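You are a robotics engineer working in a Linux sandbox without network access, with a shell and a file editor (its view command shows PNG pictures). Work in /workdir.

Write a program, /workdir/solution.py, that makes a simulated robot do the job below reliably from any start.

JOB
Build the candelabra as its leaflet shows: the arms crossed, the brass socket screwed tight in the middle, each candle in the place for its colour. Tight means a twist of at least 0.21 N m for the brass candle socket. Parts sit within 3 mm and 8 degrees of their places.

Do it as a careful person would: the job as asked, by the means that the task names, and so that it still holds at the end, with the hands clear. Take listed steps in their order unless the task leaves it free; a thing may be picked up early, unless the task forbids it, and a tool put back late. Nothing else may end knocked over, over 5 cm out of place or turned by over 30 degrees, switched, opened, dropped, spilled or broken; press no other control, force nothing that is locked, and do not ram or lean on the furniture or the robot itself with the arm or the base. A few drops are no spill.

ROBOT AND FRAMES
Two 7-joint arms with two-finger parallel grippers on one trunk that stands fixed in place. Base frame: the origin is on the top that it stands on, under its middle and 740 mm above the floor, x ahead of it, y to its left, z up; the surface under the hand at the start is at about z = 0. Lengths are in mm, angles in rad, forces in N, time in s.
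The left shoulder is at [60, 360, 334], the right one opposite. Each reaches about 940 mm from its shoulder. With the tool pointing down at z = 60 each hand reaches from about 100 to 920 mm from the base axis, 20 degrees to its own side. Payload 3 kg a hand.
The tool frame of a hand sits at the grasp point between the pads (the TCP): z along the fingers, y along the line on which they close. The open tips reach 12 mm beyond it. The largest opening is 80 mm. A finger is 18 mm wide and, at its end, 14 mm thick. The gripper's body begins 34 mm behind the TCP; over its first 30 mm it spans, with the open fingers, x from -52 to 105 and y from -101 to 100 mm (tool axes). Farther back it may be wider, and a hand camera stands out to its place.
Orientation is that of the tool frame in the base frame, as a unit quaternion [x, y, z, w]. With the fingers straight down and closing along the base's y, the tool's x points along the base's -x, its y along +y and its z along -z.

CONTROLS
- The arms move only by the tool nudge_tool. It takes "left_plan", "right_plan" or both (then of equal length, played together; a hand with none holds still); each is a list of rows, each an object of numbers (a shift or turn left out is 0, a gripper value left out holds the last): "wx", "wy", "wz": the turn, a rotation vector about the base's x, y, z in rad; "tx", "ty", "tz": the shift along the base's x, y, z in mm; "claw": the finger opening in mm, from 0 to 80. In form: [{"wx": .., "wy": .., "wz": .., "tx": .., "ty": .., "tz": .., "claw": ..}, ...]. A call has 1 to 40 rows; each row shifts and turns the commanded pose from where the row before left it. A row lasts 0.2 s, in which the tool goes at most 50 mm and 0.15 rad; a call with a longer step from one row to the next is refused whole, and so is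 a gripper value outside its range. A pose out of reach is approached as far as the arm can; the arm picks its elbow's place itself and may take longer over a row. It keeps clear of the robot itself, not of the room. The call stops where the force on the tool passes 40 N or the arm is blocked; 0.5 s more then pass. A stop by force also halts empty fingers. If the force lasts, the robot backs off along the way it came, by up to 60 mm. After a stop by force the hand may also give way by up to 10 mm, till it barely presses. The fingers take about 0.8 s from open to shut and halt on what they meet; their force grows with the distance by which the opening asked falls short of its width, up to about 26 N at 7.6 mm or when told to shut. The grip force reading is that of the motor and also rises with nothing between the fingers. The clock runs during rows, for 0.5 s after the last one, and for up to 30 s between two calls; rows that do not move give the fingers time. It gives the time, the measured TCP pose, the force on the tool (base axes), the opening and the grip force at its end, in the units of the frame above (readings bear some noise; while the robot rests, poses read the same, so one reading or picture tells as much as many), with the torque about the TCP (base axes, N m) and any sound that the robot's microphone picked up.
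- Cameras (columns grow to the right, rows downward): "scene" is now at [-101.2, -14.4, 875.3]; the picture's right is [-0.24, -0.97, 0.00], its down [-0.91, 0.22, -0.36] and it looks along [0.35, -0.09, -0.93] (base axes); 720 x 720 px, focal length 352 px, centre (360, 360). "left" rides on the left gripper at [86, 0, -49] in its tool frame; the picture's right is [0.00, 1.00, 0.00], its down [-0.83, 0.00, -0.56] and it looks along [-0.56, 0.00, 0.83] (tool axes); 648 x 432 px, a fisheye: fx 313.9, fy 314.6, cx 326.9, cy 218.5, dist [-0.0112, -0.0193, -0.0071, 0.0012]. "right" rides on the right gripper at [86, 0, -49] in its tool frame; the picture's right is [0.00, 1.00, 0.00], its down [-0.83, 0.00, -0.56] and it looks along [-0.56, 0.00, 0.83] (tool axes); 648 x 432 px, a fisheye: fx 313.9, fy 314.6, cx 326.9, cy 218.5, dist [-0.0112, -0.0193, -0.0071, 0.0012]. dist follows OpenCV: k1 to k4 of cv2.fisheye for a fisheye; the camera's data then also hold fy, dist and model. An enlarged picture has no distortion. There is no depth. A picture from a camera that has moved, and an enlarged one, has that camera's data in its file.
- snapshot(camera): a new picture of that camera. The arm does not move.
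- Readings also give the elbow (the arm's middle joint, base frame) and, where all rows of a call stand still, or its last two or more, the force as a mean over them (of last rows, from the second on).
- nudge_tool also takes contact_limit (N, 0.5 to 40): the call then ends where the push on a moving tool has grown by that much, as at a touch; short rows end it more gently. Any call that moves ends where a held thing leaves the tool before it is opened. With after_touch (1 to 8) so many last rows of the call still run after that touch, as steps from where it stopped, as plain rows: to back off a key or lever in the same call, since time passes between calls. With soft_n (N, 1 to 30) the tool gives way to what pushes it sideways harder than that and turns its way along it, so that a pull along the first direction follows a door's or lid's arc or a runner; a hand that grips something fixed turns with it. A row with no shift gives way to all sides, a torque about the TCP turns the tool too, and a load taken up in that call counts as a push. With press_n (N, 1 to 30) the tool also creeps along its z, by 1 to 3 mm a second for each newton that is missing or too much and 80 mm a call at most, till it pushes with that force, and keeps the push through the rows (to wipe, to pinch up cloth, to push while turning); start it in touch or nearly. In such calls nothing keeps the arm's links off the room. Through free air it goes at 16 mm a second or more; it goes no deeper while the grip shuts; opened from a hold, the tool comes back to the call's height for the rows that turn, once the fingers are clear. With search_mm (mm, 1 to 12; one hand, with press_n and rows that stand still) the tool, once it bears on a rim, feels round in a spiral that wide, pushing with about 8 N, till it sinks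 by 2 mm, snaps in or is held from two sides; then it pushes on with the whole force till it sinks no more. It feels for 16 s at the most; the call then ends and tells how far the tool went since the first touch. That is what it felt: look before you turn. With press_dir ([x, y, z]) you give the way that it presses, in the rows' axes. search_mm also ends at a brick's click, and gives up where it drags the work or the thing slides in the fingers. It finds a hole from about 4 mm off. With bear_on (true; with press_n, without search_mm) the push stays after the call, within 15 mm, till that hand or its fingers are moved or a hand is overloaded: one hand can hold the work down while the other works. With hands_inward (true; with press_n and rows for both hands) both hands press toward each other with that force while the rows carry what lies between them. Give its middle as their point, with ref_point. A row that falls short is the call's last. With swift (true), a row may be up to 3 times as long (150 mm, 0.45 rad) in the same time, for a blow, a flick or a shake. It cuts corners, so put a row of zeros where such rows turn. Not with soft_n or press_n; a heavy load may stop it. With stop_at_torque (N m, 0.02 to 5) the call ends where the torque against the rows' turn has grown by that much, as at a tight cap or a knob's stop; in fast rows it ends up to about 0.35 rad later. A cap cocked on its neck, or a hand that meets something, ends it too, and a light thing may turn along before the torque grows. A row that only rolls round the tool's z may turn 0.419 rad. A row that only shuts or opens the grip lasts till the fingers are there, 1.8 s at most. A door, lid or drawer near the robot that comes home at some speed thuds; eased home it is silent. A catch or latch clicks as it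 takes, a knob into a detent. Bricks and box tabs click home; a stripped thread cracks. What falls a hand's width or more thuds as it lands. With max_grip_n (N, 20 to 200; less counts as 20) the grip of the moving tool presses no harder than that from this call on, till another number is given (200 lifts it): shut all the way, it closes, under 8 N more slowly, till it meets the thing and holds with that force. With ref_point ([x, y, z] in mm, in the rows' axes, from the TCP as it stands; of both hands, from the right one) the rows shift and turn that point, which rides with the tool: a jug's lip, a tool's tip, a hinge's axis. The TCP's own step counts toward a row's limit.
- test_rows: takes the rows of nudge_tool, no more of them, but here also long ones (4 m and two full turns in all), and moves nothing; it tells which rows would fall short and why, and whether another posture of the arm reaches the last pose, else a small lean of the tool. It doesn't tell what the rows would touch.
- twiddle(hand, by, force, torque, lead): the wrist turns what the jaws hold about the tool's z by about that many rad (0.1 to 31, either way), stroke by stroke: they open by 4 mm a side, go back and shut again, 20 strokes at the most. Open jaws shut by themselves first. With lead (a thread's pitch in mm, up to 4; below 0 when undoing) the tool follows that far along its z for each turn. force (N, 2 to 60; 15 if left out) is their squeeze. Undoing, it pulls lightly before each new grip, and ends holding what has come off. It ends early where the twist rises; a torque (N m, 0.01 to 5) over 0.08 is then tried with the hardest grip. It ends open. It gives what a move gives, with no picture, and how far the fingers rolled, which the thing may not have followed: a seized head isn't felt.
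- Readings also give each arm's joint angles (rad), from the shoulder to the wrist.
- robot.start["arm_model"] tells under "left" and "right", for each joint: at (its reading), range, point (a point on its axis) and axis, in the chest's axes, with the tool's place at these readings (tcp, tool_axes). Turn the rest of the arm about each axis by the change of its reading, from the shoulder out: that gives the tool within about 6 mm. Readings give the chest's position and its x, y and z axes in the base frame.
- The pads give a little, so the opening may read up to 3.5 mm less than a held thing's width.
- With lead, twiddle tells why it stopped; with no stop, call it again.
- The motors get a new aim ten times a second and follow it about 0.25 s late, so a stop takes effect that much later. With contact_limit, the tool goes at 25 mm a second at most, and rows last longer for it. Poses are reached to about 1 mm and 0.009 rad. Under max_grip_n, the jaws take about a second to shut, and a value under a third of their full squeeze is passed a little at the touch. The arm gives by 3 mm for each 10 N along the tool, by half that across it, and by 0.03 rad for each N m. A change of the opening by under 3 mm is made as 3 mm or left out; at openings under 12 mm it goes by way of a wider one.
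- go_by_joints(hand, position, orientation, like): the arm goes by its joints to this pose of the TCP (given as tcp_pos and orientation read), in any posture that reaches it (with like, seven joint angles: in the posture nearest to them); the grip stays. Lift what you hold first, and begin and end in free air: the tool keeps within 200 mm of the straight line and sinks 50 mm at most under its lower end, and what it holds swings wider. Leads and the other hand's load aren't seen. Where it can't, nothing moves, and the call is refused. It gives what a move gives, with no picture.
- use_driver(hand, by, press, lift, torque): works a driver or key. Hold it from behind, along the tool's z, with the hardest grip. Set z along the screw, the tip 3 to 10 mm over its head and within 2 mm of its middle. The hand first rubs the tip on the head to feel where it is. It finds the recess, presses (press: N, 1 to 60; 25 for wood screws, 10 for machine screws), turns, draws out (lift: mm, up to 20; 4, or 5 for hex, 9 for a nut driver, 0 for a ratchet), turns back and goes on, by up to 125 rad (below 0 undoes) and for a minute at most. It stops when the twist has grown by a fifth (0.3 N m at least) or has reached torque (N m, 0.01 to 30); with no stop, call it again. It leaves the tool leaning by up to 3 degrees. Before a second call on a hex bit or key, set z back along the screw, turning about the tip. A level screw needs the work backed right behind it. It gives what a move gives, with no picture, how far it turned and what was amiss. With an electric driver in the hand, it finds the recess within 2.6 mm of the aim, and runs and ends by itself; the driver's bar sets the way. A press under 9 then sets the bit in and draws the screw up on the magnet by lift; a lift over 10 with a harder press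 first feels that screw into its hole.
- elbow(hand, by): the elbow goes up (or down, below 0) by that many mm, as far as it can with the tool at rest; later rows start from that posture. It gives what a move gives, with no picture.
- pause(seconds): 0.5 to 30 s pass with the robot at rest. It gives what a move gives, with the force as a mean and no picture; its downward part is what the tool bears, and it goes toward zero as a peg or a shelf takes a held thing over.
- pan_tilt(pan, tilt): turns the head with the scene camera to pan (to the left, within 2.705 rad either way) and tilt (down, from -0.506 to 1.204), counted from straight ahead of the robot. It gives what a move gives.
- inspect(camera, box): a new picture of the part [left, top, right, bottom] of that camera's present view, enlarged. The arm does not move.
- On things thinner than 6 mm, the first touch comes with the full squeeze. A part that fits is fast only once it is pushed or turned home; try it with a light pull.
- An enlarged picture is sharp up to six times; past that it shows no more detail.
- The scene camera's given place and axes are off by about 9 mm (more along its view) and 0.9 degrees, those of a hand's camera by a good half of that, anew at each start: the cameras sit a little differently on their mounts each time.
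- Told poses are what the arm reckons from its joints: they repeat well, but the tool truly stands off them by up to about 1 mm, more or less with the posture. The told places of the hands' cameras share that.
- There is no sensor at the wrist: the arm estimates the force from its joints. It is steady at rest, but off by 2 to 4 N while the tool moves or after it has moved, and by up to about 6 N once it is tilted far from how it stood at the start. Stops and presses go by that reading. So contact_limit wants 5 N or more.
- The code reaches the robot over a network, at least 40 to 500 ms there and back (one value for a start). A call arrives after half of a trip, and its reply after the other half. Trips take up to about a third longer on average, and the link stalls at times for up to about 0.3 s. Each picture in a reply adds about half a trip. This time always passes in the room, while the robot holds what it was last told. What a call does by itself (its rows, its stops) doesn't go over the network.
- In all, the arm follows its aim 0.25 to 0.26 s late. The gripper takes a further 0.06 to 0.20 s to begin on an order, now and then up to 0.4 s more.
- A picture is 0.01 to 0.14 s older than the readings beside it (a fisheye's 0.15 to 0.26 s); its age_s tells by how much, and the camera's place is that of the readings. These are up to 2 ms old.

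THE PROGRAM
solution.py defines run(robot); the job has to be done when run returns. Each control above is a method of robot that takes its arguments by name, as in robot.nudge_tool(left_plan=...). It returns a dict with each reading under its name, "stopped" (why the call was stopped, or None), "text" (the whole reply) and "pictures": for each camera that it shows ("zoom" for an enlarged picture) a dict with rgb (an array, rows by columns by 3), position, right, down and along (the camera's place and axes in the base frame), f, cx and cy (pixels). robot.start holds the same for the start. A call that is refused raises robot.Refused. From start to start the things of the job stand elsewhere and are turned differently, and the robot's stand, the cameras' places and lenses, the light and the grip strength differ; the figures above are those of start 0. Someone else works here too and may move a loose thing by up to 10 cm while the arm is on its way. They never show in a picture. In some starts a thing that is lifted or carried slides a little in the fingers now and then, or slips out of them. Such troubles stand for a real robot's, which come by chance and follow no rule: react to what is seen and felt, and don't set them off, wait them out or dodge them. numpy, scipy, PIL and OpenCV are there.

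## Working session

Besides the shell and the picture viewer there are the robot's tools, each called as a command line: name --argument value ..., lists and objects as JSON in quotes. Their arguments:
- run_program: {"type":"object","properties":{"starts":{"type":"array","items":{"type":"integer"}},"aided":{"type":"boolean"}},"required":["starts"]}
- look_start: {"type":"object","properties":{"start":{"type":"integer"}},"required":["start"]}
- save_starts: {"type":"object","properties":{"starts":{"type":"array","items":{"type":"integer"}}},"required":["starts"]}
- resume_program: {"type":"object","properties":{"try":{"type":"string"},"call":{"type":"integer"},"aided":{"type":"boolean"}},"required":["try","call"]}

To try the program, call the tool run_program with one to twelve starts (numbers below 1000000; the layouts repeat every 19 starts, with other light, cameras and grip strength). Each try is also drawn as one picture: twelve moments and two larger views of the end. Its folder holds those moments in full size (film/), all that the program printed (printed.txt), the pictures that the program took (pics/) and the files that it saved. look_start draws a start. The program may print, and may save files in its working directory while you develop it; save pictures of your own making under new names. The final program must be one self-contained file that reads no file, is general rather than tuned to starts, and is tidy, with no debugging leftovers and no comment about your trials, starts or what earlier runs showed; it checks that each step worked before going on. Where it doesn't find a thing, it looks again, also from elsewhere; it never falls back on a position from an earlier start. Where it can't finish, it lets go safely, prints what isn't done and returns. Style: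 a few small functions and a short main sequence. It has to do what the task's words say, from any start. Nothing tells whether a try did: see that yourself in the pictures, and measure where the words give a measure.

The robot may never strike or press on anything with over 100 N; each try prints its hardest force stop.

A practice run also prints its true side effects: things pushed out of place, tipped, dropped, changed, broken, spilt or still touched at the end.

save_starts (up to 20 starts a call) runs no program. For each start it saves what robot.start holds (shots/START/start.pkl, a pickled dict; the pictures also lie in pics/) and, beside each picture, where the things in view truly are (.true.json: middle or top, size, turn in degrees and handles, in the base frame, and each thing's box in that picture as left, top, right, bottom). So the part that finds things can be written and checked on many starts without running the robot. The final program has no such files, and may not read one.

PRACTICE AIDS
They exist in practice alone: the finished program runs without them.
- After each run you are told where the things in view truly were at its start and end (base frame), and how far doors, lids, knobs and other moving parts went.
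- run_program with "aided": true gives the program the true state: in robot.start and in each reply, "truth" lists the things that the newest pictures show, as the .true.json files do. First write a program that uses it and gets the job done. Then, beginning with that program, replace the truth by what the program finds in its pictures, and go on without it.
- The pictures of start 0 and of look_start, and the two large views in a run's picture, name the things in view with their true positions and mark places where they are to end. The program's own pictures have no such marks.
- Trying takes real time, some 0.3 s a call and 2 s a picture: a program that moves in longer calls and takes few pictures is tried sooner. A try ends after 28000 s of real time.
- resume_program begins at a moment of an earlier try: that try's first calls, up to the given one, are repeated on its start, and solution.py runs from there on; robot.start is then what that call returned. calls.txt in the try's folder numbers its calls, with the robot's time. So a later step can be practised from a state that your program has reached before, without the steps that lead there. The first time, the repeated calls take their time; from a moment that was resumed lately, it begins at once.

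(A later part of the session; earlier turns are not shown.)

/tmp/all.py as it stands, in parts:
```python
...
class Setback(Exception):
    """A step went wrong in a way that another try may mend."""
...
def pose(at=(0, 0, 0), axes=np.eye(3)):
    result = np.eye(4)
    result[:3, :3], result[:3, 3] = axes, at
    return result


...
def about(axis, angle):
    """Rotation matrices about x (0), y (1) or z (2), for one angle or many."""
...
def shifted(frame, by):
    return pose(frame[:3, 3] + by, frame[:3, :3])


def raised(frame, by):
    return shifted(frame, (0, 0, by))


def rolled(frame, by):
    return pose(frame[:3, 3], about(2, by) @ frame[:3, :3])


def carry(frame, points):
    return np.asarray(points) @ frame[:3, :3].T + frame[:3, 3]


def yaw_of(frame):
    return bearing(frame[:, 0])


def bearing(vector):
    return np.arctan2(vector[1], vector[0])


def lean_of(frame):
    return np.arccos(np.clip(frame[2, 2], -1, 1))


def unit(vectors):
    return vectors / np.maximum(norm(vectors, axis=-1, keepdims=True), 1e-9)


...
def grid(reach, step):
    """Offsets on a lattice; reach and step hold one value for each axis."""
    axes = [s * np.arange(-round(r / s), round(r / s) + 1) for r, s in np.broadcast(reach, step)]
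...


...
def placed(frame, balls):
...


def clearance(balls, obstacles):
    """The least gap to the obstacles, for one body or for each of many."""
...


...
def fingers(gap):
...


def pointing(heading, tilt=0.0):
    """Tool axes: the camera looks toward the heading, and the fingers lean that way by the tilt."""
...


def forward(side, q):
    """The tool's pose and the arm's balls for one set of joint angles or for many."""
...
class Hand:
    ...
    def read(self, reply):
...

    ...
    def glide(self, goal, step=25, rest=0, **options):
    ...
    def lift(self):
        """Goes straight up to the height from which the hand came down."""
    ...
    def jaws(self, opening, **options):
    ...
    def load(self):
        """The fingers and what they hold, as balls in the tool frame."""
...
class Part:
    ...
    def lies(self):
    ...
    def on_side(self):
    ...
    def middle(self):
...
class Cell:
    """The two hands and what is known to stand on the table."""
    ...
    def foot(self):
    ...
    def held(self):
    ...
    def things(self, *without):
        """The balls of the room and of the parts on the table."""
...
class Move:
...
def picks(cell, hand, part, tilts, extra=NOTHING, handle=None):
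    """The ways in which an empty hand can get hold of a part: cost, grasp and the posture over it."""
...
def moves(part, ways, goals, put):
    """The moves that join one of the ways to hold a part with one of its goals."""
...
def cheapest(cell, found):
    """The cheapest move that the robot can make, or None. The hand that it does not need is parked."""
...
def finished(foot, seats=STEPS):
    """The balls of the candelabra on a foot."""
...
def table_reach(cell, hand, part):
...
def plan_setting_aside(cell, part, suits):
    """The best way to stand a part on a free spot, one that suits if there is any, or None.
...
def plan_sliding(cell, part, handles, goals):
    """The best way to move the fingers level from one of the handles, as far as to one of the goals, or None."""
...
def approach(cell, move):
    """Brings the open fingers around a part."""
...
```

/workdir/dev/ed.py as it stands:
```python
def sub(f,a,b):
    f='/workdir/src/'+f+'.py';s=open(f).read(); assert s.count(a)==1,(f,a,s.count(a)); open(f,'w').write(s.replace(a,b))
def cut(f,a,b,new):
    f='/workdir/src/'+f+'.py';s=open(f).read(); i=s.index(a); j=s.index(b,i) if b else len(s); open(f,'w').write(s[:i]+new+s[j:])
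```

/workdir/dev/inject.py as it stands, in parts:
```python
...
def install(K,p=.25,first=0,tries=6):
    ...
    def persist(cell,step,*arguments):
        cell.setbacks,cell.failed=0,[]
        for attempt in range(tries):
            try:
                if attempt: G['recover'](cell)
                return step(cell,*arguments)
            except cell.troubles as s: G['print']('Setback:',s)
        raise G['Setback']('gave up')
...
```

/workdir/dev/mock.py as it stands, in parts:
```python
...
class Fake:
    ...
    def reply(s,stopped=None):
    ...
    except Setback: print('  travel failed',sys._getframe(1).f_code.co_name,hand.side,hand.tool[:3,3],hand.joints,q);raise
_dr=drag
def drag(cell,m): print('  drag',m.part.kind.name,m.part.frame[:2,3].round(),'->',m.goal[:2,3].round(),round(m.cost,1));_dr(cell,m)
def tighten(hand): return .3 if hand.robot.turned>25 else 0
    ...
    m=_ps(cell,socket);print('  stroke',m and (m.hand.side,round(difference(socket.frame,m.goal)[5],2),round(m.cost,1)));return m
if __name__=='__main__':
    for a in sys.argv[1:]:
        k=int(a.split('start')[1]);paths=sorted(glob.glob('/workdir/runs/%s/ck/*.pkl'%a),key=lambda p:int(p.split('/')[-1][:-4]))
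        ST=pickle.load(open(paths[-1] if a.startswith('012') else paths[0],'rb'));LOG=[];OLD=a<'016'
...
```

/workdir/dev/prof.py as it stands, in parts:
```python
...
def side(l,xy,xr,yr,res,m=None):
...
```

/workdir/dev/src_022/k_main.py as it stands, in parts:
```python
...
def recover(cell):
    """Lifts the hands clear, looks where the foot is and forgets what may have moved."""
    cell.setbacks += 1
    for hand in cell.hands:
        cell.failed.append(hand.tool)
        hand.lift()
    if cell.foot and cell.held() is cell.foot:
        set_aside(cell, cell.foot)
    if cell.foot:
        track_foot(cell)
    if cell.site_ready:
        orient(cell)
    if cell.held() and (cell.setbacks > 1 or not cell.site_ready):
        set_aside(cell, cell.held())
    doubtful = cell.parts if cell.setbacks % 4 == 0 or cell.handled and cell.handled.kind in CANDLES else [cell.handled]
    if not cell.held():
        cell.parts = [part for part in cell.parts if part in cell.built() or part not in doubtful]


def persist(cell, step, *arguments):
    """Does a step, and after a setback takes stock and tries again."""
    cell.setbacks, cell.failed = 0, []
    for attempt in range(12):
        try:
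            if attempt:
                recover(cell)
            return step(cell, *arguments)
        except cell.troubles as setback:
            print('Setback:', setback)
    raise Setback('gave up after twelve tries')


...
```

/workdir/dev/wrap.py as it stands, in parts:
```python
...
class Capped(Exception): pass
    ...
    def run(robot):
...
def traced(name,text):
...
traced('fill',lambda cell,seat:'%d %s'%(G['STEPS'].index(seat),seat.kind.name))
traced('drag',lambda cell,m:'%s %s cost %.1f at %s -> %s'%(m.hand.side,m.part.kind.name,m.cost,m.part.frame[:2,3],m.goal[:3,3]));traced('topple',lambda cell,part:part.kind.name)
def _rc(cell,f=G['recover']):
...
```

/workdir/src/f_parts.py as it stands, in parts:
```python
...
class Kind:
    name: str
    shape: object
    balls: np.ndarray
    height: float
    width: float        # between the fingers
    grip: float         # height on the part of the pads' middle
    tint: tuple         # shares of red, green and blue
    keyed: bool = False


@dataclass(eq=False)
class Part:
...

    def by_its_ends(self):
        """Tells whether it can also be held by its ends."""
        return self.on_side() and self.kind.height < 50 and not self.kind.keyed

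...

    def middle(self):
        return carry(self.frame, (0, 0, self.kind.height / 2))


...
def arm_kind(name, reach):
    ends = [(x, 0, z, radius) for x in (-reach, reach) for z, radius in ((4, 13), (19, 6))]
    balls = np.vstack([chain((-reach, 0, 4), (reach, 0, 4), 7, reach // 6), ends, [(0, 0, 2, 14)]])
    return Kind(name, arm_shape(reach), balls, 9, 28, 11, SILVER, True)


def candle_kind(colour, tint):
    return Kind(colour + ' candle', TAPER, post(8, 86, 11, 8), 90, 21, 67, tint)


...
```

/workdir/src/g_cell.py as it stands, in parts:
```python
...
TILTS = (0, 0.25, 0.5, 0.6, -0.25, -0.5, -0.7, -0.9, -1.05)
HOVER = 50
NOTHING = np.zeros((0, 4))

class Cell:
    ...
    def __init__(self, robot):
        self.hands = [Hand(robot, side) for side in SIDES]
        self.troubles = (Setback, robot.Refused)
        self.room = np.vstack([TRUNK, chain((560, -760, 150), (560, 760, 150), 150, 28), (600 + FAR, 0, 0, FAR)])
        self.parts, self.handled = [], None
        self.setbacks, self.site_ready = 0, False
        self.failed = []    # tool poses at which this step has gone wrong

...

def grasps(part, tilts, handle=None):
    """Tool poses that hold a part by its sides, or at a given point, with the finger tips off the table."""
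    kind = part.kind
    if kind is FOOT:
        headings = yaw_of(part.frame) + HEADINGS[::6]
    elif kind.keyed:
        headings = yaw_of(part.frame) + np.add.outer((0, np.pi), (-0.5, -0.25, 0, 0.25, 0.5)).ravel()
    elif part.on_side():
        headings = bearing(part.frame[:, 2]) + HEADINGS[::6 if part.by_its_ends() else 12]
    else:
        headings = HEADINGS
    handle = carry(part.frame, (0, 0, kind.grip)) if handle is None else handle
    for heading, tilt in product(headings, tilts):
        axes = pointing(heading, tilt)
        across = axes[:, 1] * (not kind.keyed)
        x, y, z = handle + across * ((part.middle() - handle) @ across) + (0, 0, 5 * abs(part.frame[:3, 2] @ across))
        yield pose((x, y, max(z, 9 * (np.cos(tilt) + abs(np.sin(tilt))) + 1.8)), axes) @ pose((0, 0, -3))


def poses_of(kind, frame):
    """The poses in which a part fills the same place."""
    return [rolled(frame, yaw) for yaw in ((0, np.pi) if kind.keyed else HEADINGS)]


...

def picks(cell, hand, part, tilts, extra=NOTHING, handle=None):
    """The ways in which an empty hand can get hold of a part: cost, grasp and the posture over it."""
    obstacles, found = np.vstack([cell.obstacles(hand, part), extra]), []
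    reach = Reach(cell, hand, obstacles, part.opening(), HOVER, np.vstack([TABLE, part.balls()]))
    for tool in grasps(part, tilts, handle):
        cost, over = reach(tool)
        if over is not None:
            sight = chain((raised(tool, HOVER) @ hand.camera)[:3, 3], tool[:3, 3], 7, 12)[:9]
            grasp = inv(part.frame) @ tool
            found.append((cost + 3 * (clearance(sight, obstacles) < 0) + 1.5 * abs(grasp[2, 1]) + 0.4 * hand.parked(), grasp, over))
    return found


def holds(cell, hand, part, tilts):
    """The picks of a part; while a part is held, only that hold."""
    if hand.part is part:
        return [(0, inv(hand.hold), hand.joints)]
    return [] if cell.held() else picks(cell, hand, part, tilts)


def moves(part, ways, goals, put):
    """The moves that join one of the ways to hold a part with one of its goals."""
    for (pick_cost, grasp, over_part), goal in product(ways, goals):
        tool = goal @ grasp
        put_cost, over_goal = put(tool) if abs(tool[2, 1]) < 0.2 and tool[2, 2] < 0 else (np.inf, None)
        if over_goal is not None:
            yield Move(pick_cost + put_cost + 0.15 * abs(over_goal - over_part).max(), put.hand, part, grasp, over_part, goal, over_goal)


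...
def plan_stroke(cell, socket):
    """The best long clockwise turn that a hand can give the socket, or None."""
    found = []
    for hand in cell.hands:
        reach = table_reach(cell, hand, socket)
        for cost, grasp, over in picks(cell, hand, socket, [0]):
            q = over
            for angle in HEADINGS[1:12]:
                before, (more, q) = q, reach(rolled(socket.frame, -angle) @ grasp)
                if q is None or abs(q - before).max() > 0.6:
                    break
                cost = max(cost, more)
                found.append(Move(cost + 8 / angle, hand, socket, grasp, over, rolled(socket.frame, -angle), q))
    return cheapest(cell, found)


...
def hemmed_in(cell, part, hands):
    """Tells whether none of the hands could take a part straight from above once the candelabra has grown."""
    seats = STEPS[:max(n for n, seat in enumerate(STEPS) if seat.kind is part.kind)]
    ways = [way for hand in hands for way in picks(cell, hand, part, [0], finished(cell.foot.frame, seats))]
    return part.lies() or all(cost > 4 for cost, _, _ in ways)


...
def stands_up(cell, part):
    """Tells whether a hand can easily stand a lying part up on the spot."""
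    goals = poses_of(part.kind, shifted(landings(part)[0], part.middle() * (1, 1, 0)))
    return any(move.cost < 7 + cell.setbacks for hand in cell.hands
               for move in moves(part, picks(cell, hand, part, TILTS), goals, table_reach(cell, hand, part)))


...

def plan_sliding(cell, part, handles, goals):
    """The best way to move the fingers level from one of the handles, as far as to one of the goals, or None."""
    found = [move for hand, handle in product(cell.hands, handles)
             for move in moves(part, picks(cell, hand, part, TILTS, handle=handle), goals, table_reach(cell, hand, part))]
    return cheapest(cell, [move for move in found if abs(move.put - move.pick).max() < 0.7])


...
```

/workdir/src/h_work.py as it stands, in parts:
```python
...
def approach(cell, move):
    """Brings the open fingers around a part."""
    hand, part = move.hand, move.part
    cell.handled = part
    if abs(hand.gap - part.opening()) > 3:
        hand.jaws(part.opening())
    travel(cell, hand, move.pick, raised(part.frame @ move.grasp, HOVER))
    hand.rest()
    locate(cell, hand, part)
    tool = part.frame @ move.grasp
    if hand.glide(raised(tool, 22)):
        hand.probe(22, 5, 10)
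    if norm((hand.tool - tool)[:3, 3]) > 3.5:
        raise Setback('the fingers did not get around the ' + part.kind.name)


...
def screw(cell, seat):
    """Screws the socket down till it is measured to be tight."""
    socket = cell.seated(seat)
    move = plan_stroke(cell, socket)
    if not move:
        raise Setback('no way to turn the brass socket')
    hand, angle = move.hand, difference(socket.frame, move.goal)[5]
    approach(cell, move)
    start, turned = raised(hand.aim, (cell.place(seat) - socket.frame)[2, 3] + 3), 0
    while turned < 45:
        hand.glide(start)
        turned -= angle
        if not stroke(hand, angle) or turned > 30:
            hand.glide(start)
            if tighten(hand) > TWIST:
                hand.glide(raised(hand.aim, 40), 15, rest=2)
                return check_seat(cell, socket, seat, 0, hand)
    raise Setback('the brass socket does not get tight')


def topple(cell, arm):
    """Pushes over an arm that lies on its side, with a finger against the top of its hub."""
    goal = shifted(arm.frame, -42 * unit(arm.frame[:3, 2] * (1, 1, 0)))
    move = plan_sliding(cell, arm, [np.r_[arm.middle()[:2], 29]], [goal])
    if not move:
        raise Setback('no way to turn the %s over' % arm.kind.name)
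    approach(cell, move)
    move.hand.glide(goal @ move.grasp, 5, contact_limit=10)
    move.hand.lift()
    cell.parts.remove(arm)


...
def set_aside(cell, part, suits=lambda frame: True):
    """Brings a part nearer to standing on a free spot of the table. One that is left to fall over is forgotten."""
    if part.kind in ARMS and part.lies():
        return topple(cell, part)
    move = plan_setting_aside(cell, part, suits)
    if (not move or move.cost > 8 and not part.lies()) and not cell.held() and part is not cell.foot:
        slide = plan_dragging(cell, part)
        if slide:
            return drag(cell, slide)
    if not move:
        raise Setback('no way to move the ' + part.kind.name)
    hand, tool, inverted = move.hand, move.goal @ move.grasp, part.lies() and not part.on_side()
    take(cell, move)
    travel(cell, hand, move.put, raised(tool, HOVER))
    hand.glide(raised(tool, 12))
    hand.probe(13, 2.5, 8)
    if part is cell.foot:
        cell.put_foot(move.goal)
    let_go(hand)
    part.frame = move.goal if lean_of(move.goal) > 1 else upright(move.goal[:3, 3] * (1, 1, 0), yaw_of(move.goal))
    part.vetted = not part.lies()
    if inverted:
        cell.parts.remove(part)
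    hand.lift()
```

```bash
cd /workdir/dev; ./w 022_start67 194 202 200; ./w 022_start67 228 235 200;./w 022_start67 260 264 200; ./w 022_start56 157 166 200; grep -E "TAKE|PRINT" ../runs/019_start37/log.txt | head -12 | cut -c1-120
```

```text
194 DRAG right drip pan cost 5.1 at [93.34 -466.47] -> [233.34 -466.47 0.]
195 r claw=62.0 -> [390.4 -380.3 65.3] F [0.0 -1.0 -2.6] gap 62.2 0.2 
196 go_by r [98.11 -484.28 66.31] -> [97.8 -485.0 66.4] F [-0.1 -1.1 -1.3] gap 62.2 0.0 q [-1.2 0.11 -0.08 2.93 0.03 0.99 -0.] 
198 fit locate PAN [92.42 -466.91 0.49] moved [-0.92 -0.45 0.49] seen 0.80
199 r by=[-0.92 -0.45 -27.51] -> [96.9 -484.4 38.7] F [-1.3 -0.8 0.8] gap 62.2 0.1 
200 r cl=10 by=[0. 0. -22.] -> [96.8 -484.5 16.3] F [-1.7 -0.6 -0.5] gap 62.2 0.1 
201 r claw=0.0 -> [99.5 -489.6 19.1] F [5.0 -8.9 7.0] gap 0.0 30.2 
202 r claw=62.0 -> [99.6 -489.8 19.2] F [-3.1 -0.7 -0.8] gap 62.2 0.0 
202 PRINT Setback: the fingers missed the drip pan
202 RECOVER 
202 CHECKPOINT 202 recover
228 DRAG right drip pan cost 9.6 at [92.3 -460.75] -> [232.3 -460.75 0.]
229 go_by r [97.07 -478.55 66.31] -> [97.5 -478.4 66.5] F [-1.8 -1.0 0.5] gap 62.2 0.0 q [-1.38 0.11 0.09 2.95 0.01 0.99 0.02] 
231 fit locate PAN [91.23 -461.11 0.39] moved [-1.06 -0.36 0.39] seen 0.81
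232 r by=[-1.06 -0.36 -27.61] -> [95.6 -478.8 38.8] F [-0.3 0.1 1.9] gap 62.2 0.0 
233 r cl=10 by=[0. 0. -22.] -> [96.1 -479.2 16.4] F [-1.5 -0.1 0.6] gap 62.2 0.0 
234 r claw=0.0 -> [99.8 -487.2 21.0] F [11.5 -14.1 14.4] gap 0.0 30.8 
235 r claw=62.0 -> [99.8 -487.3 21.4] F [0.8 -1.6 0.3] gap 62.4 0.0 
235 PRINT Setback: the fingers missed the drip pan
235 RECOVER 
235 CHECKPOINT 235 recover
260 DRAG right drip pan cost 10.4 at [93.33 -460.73] -> [233.33 -460.73 0.]
261 go_by r [105.16 -472.56 66.31] -> [104.7 -472.5 66.3] F [-0.1 -2.5 1.6] gap 62.4 0.0 q [-1. 0.09 0. 2.97 -0.2 0.97 -0.02] 
263 fit locate PAN [91.93 -460.15 0.19] yaw 0.001 moved [-1.4 0.58 0.19] seen 0.78
264 r by=[-1.4 0.58 -27.81] -> [104.9 -472.5 62.5] F [-1.8 -1.6 2.7] gap 62.4 0.1 right hand out of reach approached as far as the arm can: row 1 (row 1: the arm would meet the robot's body; short by 
264 PRINT Setback: the fingers did not get around the drip pan
264 RECOVER 
264 CHECKPOINT 264 recover
157 DRAG right drip pan cost 5.3 at [175.09 -380.9] -> [245.09 -310.9 0.]
158 r claw=62.0 -> [370.4 -794.8 584.4] F [0.6 0.4 0.3] gap 62.1 0.0 
159 go_by r [434.14 -569.66 215.21] -> [434.4 -569.4 215.0] F [1.0 0.6 -0.8] gap 62.1 0.0 q [-0.42 -0.19 -0.09 2.63 -0.04 0.65 -0.] 
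160 go_by r [193.28 -380.9 66.31] -> [192.5 -380.7 66.2] F [0.6 0.3 -0.7] gap 62.1 0.1 q [0.04 0.12 -0.11 2.92 -0.06 1. -0.02] 
162 fit locate PAN [174.18 -380.18 0.72] moved [-0.91 0.72 0.72] seen 0.80
163 r by=[-0.91 0.72 -27.28] -> [191.8 -379.8 38.8] F [0.5 -1.2 1.8] gap 62.1 0.0 
164 r cl=10 by=[0. 0. -22.] -> [192.3 -380.0 17.0] F [-1.5 -1.1 1.2] gap 62.1 0.1 
165 r claw=0.0 -> [192.3 -380.0 17.1] F [-1.3 -1.1 1.2] gap 0.0 18.7 
166 r claw=62.0 -> [192.2 -380.0 17.0] F [-1.3 -1.1 1.2] gap 61.8 0.0 
166 PRINT Setback: the fingers missed the drip pan
166 RECOVER 
166 CHECKPOINT 166 recover
 347  148.9| PRINT Setback: no way to move the drip pan
 384  206.2| PRINT Setback: no way to move the drip pan
 392  229.9| PRINT Setback: no way to move the drip pan
 457  309.9| PRINT Setback: no way to move the drip pan
 466  326.4| PRINT Setback: no way to move the drip pan
 486  344.8| TAKE right short arm cost 3.9 at [169.18 217.28] -> [230. 140.   0.]
 625  381.2| PRINT Setback: no way to move the drip pan
 674  474.4| PRINT Setback: no way to move the drip pan
 689  502.3| TAKE left round bead cost 4.3 at [ 589.36 -125.  ] -> [550. 140.   0.]
 727  534.6| PRINT Setback: no way to move the drip pan
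 727  534.6| PRINT Not done (gave up after eight tries): long bead, long arm, round bead, short arm, brass collar, drip 
```

```bash
cd /workdir/dev; python - <<'E'
from ed import *
sub('f_parts',"    keyed: bool = False\n","    keyed: bool = False\n    ends: tuple = ()    # where a long part can be held besides\n")
sub('f_parts',"9, 28, 11, SILVER, True)","9, 28, 11, SILVER, True, ((-reach, 0, 4), (reach, 0, 4)))")
sub('f_parts',"90, 21, 67, tint)","90, 21, 67, tint, ends=((0, 0, 15), (0, 0, 67)))")
cut('f_parts','    def by_its_ends','    def middle','''    def stubby(self):
        """Tells whether it lies and fits between the fingers lengthwise too."""
        return self.on_side() and not self.kind.ends

    def opening(self):
        return np.hypot(self.kind.width, self.kind.height * self.stubby()) + 16

''')
cut('g_cell','def grasps(part','def poses_of','''def around(point, heading, tilt):
    """The tool pose with the pads' middle at a point, or as low over it as the table lets the finger tips go."""
    x, y, z = point
    return pose((x, y, max(z, 9 * (np.cos(tilt) + abs(np.sin(tilt))) + 1.8)), pointing(heading, tilt)) @ pose((0, 0, -3))


def grasps(part, tilts):
    """Tool poses that hold a part by its sides, or a stubby one by its ends."""
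    kind, axis = part.kind, bearing(part.frame[:, 2])
    if kind is FOOT:
        headings = yaw_of(part.frame) + HEADINGS[::6]
    elif kind.keyed:
        headings = yaw_of(part.frame) + SKEWS
    else:
        headings = axis + HEADINGS[::12] if part.on_side() else HEADINGS
    handles = list(product([carry(part.frame, (0, 0, kind.grip))], headings))
    handles += list(product([part.middle() + (0, 0, 5)], axis + HEADINGS[6::12])) * part.stubby()
    return [around(point, heading, tilt) for (point, heading), tilt in product(handles, tilts)]


def handholds(part):
    """Tool poses by which a part can be towed: a long one by its middle or an end, another by its near side."""
    if part.kind.ends:
        ends = carry(part.frame, part.kind.ends)
        return [around(*choice) for choice in product([*ends, part.middle()], bearing(ends[1] - ends[0]) + SKEWS, TILTS)]
    return [around(part.middle() - about(2, heading)[:, 0] * 0.23 * part.kind.width * np.sign(tilt), heading, tilt)
            for heading, tilt in product(HEADINGS, TILTS)]


''')
sub('g_cell',"HOVER = 50\n","SKEWS = np.add.outer((0, np.pi), (-0.5, -0.25, 0, 0.25, 0.5)).ravel()\nHOVER = 50\n")
sub('g_cell','''def picks(cell, hand, part, tilts, extra=NOTHING, handle=None):
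    """The ways in which an empty hand can get hold of a part: cost, grasp and the posture over it."""''','''def picks(cell, hand, part, tools, extra=NOTHING):
    """Those of the tool poses in which an empty hand can get hold of a part: cost, grasp and the posture over it."""''')
sub('g_cell',"    for tool in grasps(part, tilts, handle):\n","    for tool in tools:\n")
sub('g_cell','''def holds(cell, hand, part, tilts):''','''def pick_cost(cell, part, tilts, hands, extra=NOTHING):
    return min((cost for hand in hands for cost, _, _ in picks(cell, hand, part, grasps(part, tilts), extra)), default=np.inf)


def holds(cell, hand, part, tilts):''')
sub('g_cell',"else picks(cell, hand, part, tilts)","else picks(cell, hand, part, grasps(part, tilts))")
sub('g_cell',"    for (pick_cost, grasp, over_part), goal in","    for (cost, grasp, over_part), goal in")
sub('g_cell',"yield Move(pick_cost + put_cost","yield Move(cost + put_cost")
sub('g_cell',"in picks(cell, hand, socket, [0]):","in picks(cell, hand, socket, grasps(socket, [0])):")
sub('g_cell','''    ways = [way for hand in hands for way in picks(cell, hand, part, [0], finished(cell.foot.frame, seats))]
    return part.lies() or all(cost > 4 for cost, _, _ in ways)
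''','''    return part.lies() or pick_cost(cell, part, [0], hands, finished(cell.foot.frame, seats)) > 4
''')
sub('g_cell',"moves(part, picks(cell, hand, part, TILTS), goals, table","moves(part, picks(cell, hand, part, grasps(part, TILTS)), goals, table")
cut('g_cell','def plan_sliding',None,'''def plan_sliding(cell, part, tools, goals):
    """The best way to move the fingers level from one of the tool poses, as far as to one of the goals, or None."""
    def direct(move):
        way = np.linspace(part.frame, move.goal, 7) @ move.grasp
        body = placed(way, np.vstack([PALM, fingers(part.opening())]))
        return abs(move.put - move.pick).max() < 0.7 and clearance(body, cell.things(part)).min() > 0

    return cheapest(cell, filter(direct, [move for hand in cell.hands for move in moves(
        part, picks(cell, hand, part, tools), goals, table_reach(cell, hand, part))]))


def plan_towing(cell, part):
    """The best way to slide a part to where it is easy to take, or None."""
    def passable(by):
        x, y, _ = part.middle() + by
        gaps = clearance(placed(np.linspace(part.frame, shifted(part.frame, by), 12), part.kind.balls), cell.things(part))
        return by.any() and x > 150 and abs(y) <= max(abs(part.middle()[1]), 450) and gaps.min() > min(gaps[0] - 2, 2)

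    goals = [shifted(part.frame, by) for by in filter(passable, grid((140, 140, 0), 70))]
    trial = copy(cell)
    trial.parts = [other for other in cell.parts if other is not part]
    costs = [pick_cost(trial, Part(part.kind, goal), TILTS[::2], cell.hands) for goal in goals]
    for limit in (3, 4.5):
        move = plan_sliding(cell, part, handholds(part), [goal for goal, cost in zip(goals, costs) if cost < limit])
        if move:
            return move
''')
sub('g_cell',"        self.failed = []    # tool poses at which this step has gone wrong","        self.tried, self.failed = [], []    # tool poses of this attempt at a step, and of those that went wrong")
sub('h_work',"    cell.handled = part\n","    cell.handled, cell.tried = part, [part.frame @ move.grasp, move.goal @ move.grasp]\n")
cut('h_work','def topple(cell','    if not move:\n        raise Setback(\'no way to move the \' + part.kind.name)\n    hand, tool','''def slide(cell, move, opening):
    """Slides a part over the table with the fingers this far open, and forgets it: it may have turned or rolled."""
    approach(cell, move)
    move.hand.jaws(opening)
    if move.hand.gap < 4:
        move.hand.jaws(move.part.opening())
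        raise Setback('the fingers missed the ' + move.part.kind.name)
    move.hand.glide(raised(move.goal @ move.grasp, 1), 5, contact_limit=15)
    move.hand.jaws(move.part.opening())
    move.hand.lift()
    cell.parts.remove(move.part)


def topple(cell, arm):
    """Pushes over an arm that lies on its side, with a finger against the top of its hub."""
    tools = [around((*arm.middle()[:2], 29), *choice) for choice in product(yaw_of(arm.frame) + SKEWS, TILTS)]
    move = plan_sliding(cell, arm, tools, [shifted(arm.frame, -42 * unit(arm.frame[:3, 2] * (1, 1, 0)))])
    if move:
        slide(cell, move, arm.opening())
    return bool(move)


def tow(cell, part):
    """Pulls a part out of a corner."""
    move = part is not cell.foot and not cell.held() and plan_towing(cell, part)
    if move:
        slide(cell, move, 0)
    return bool(move)


def relocate(cell, part, suits):
    """Carries a part to a free spot. One that is left to fall over there is forgotten."""
    move = plan_setting_aside(cell, part, suits)
''')
sub('h_work','''    if not move:
        raise Setback('no way to move the ' + part.kind.name)
    hand, tool''','''    if not move:
        return False
    hand, tool''')
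sub('h_work','''        cell.parts.remove(part)
    hand.lift()
''','''        cell.parts.remove(part)
    hand.lift()
    return True


def set_aside(cell, part, suits=lambda frame: True):
    """Brings a part nearer to standing on a free spot of the table."""
    cornered = not cell.held() and pick_cost(cell, part, TILTS, cell.hands) > 5
    if part.kind in ARMS and part.lies():
        done = topple(cell, part) or tow(cell, part)
    else:
        done = cornered and tow(cell, part) or relocate(cell, part, suits) or not cornered and tow(cell, part)
    if not done:
        raise Setback('no way to move the ' + part.kind.name)
''')
sub('k_main','''    cell.setbacks += 1
    for hand in cell.hands:
        cell.failed.append(hand.tool)
        hand.lift()''','''    cell.setbacks, cell.failed, cell.tried = cell.setbacks + 1, cell.failed + cell.tried, []
    for hand in cell.hands:
        hand.lift()''')
sub('k_main',"    cell.setbacks, cell.failed = 0, []","    cell.setbacks, cell.failed, cell.tried = 0, [], []")
s=open('wrap.py').read()
s=s.replace("traced('drag',lambda cell,m:","traced('slide',lambda cell,m,o:").replace("traced('topple',lambda cell,part:part.kind.name)","traced('topple',lambda cell,part:part.kind.name)")
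open('wrap.py','w').write(s)
s=open('mock.py').read()
s=s.replace("_dr=drag\ndef drag(cell,m):","_dr=slide\ndef slide(cell,m,o):").replace("_dr(cell,m)","_dr(cell,m,o);m.part.frame=m.goal;m.part.vetted=False")
open('mock.py','w').write(s)
s=open('inject.py').read().replace("cell.setbacks,cell.failed=0,[]","cell.setbacks,cell.failed,cell.tried=0,[],[]");open('inject.py','w').write(s)
E
cat > t37.py <<'E'
from mock import *
import mock
def cell_at(run,n):
    k=int(run.split('start')[1]);paths=sorted(glob.glob('/workdir/runs/%s/ck/*.pkl'%run),key=lambda p:int(p.split('/')[-1][:-4]))
    p=next(p for p in paths if int(p.split('/')[-1][:-4])>=n);st=pickle.load(open(p,'rb'));r=Fake(k);c=Cell(r);r.cell=c;c.room=st['room']
    c.parts=[Part(getattr(mock,n),f,None if s is None else STEPS[s]) for n,f,s in st['parts']]
    for h in c.hands:
        r.q[h.side]=PARKED;r.tool[h.side]=forward(h.side,PARKED)[0];h.read(r.reply());h.aim=h.tool
    return c
def ht(T): return np.array([np.arctan2(T[0,1]*-1,T[1,1]),np.arcsin(np.clip(T[2,0],-1,1))*-1])
if __name__=='__main__':
  for run,n,at in(('022_start51',802,(457,-24)),('022_start52',131,(37,143)),('022_start56',445,(387,-59)),('022_start56',209,(161,-380)),('022_start56',306,(287,-83)),('022_start57',792,(616,-153)),('022_start59',1312,(367,-104)),('022_start67',100,(92,-465)),('022_start53',1122,(138,320))):
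    c=cell_at(run,n);p=min(c.parts,key=lambda p:norm(p.middle()[:2]-at));t=time.time()
    print(run,p.kind.name,p.middle().round(),'lean %.2f'%lean_of(p.frame),'pick %.1f'%pick_cost(c,p,TILTS,c.hands),'handholds',[len(picks(c,h,p,handholds(p))) for h in c.hands],end=' ')
    m=plan_towing(c,p);print(m and (m.hand.side,round(float(m.cost),1),ht(p.frame@m.grasp),(m.goal-p.frame)[:2,3]),'%.0f s'%(time.time()-t))
E
export OMP_NUM_THREADS=1 OPENBLAS_NUM_THREADS=1; python t37.py
```

```text
022_start51 drip pan [459. -27.   5.] lean 3.14 pick inf handholds [0, 0] None 4 s
022_start52 short arm [ 37. 144.   4.] lean 0.00 pick 4.8 handholds [16, 28] ('right', 6.4, array([ 0.27, -0.5 ]), array([ 140., -140.])) 3 s
022_start56 long arm [386. -59.   4.] lean 0.00 pick inf handholds [36, 36] ('left', 5.4, array([-1.43, -0.25]), array([-70., -70.])) 2 s
022_start56 drip pan [ 160. -380.    4.] lean 0.00 pick inf handholds [11, 0] None 5 s
022_start56 drip pan [ 245. -182.    4.] lean 0.00 pick 0.5 handholds [138, 122] ('left', 0.7, array([-1.31, -0.  ]), array([-70.,   0.])) 26 s
022_start57 silver socket [ 616. -151.   14.] lean 1.57 pick inf handholds [8, 5] ('left', 4.6, array([-0.79,  0.5 ]), array([ 0., 70.])) 2 s
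022_start59 silver socket [ 367. -102.   14.] lean 1.57 pick inf handholds [2, 4] ('left', 7.7, array([-2.36, -0.9 ]), array([  0., -70.])) 2 s
022_start67 drip pan [  93. -466.    4.] lean 0.00 pick 7.6 handholds [10, 0] ('right', 6.8, array([-1.31, -0.9 ]), array([140.,   0.])) 2 s
022_start53 red candle [138. 319.  11.] lean 1.57 pick inf handholds [0, 0] None 1 s
```

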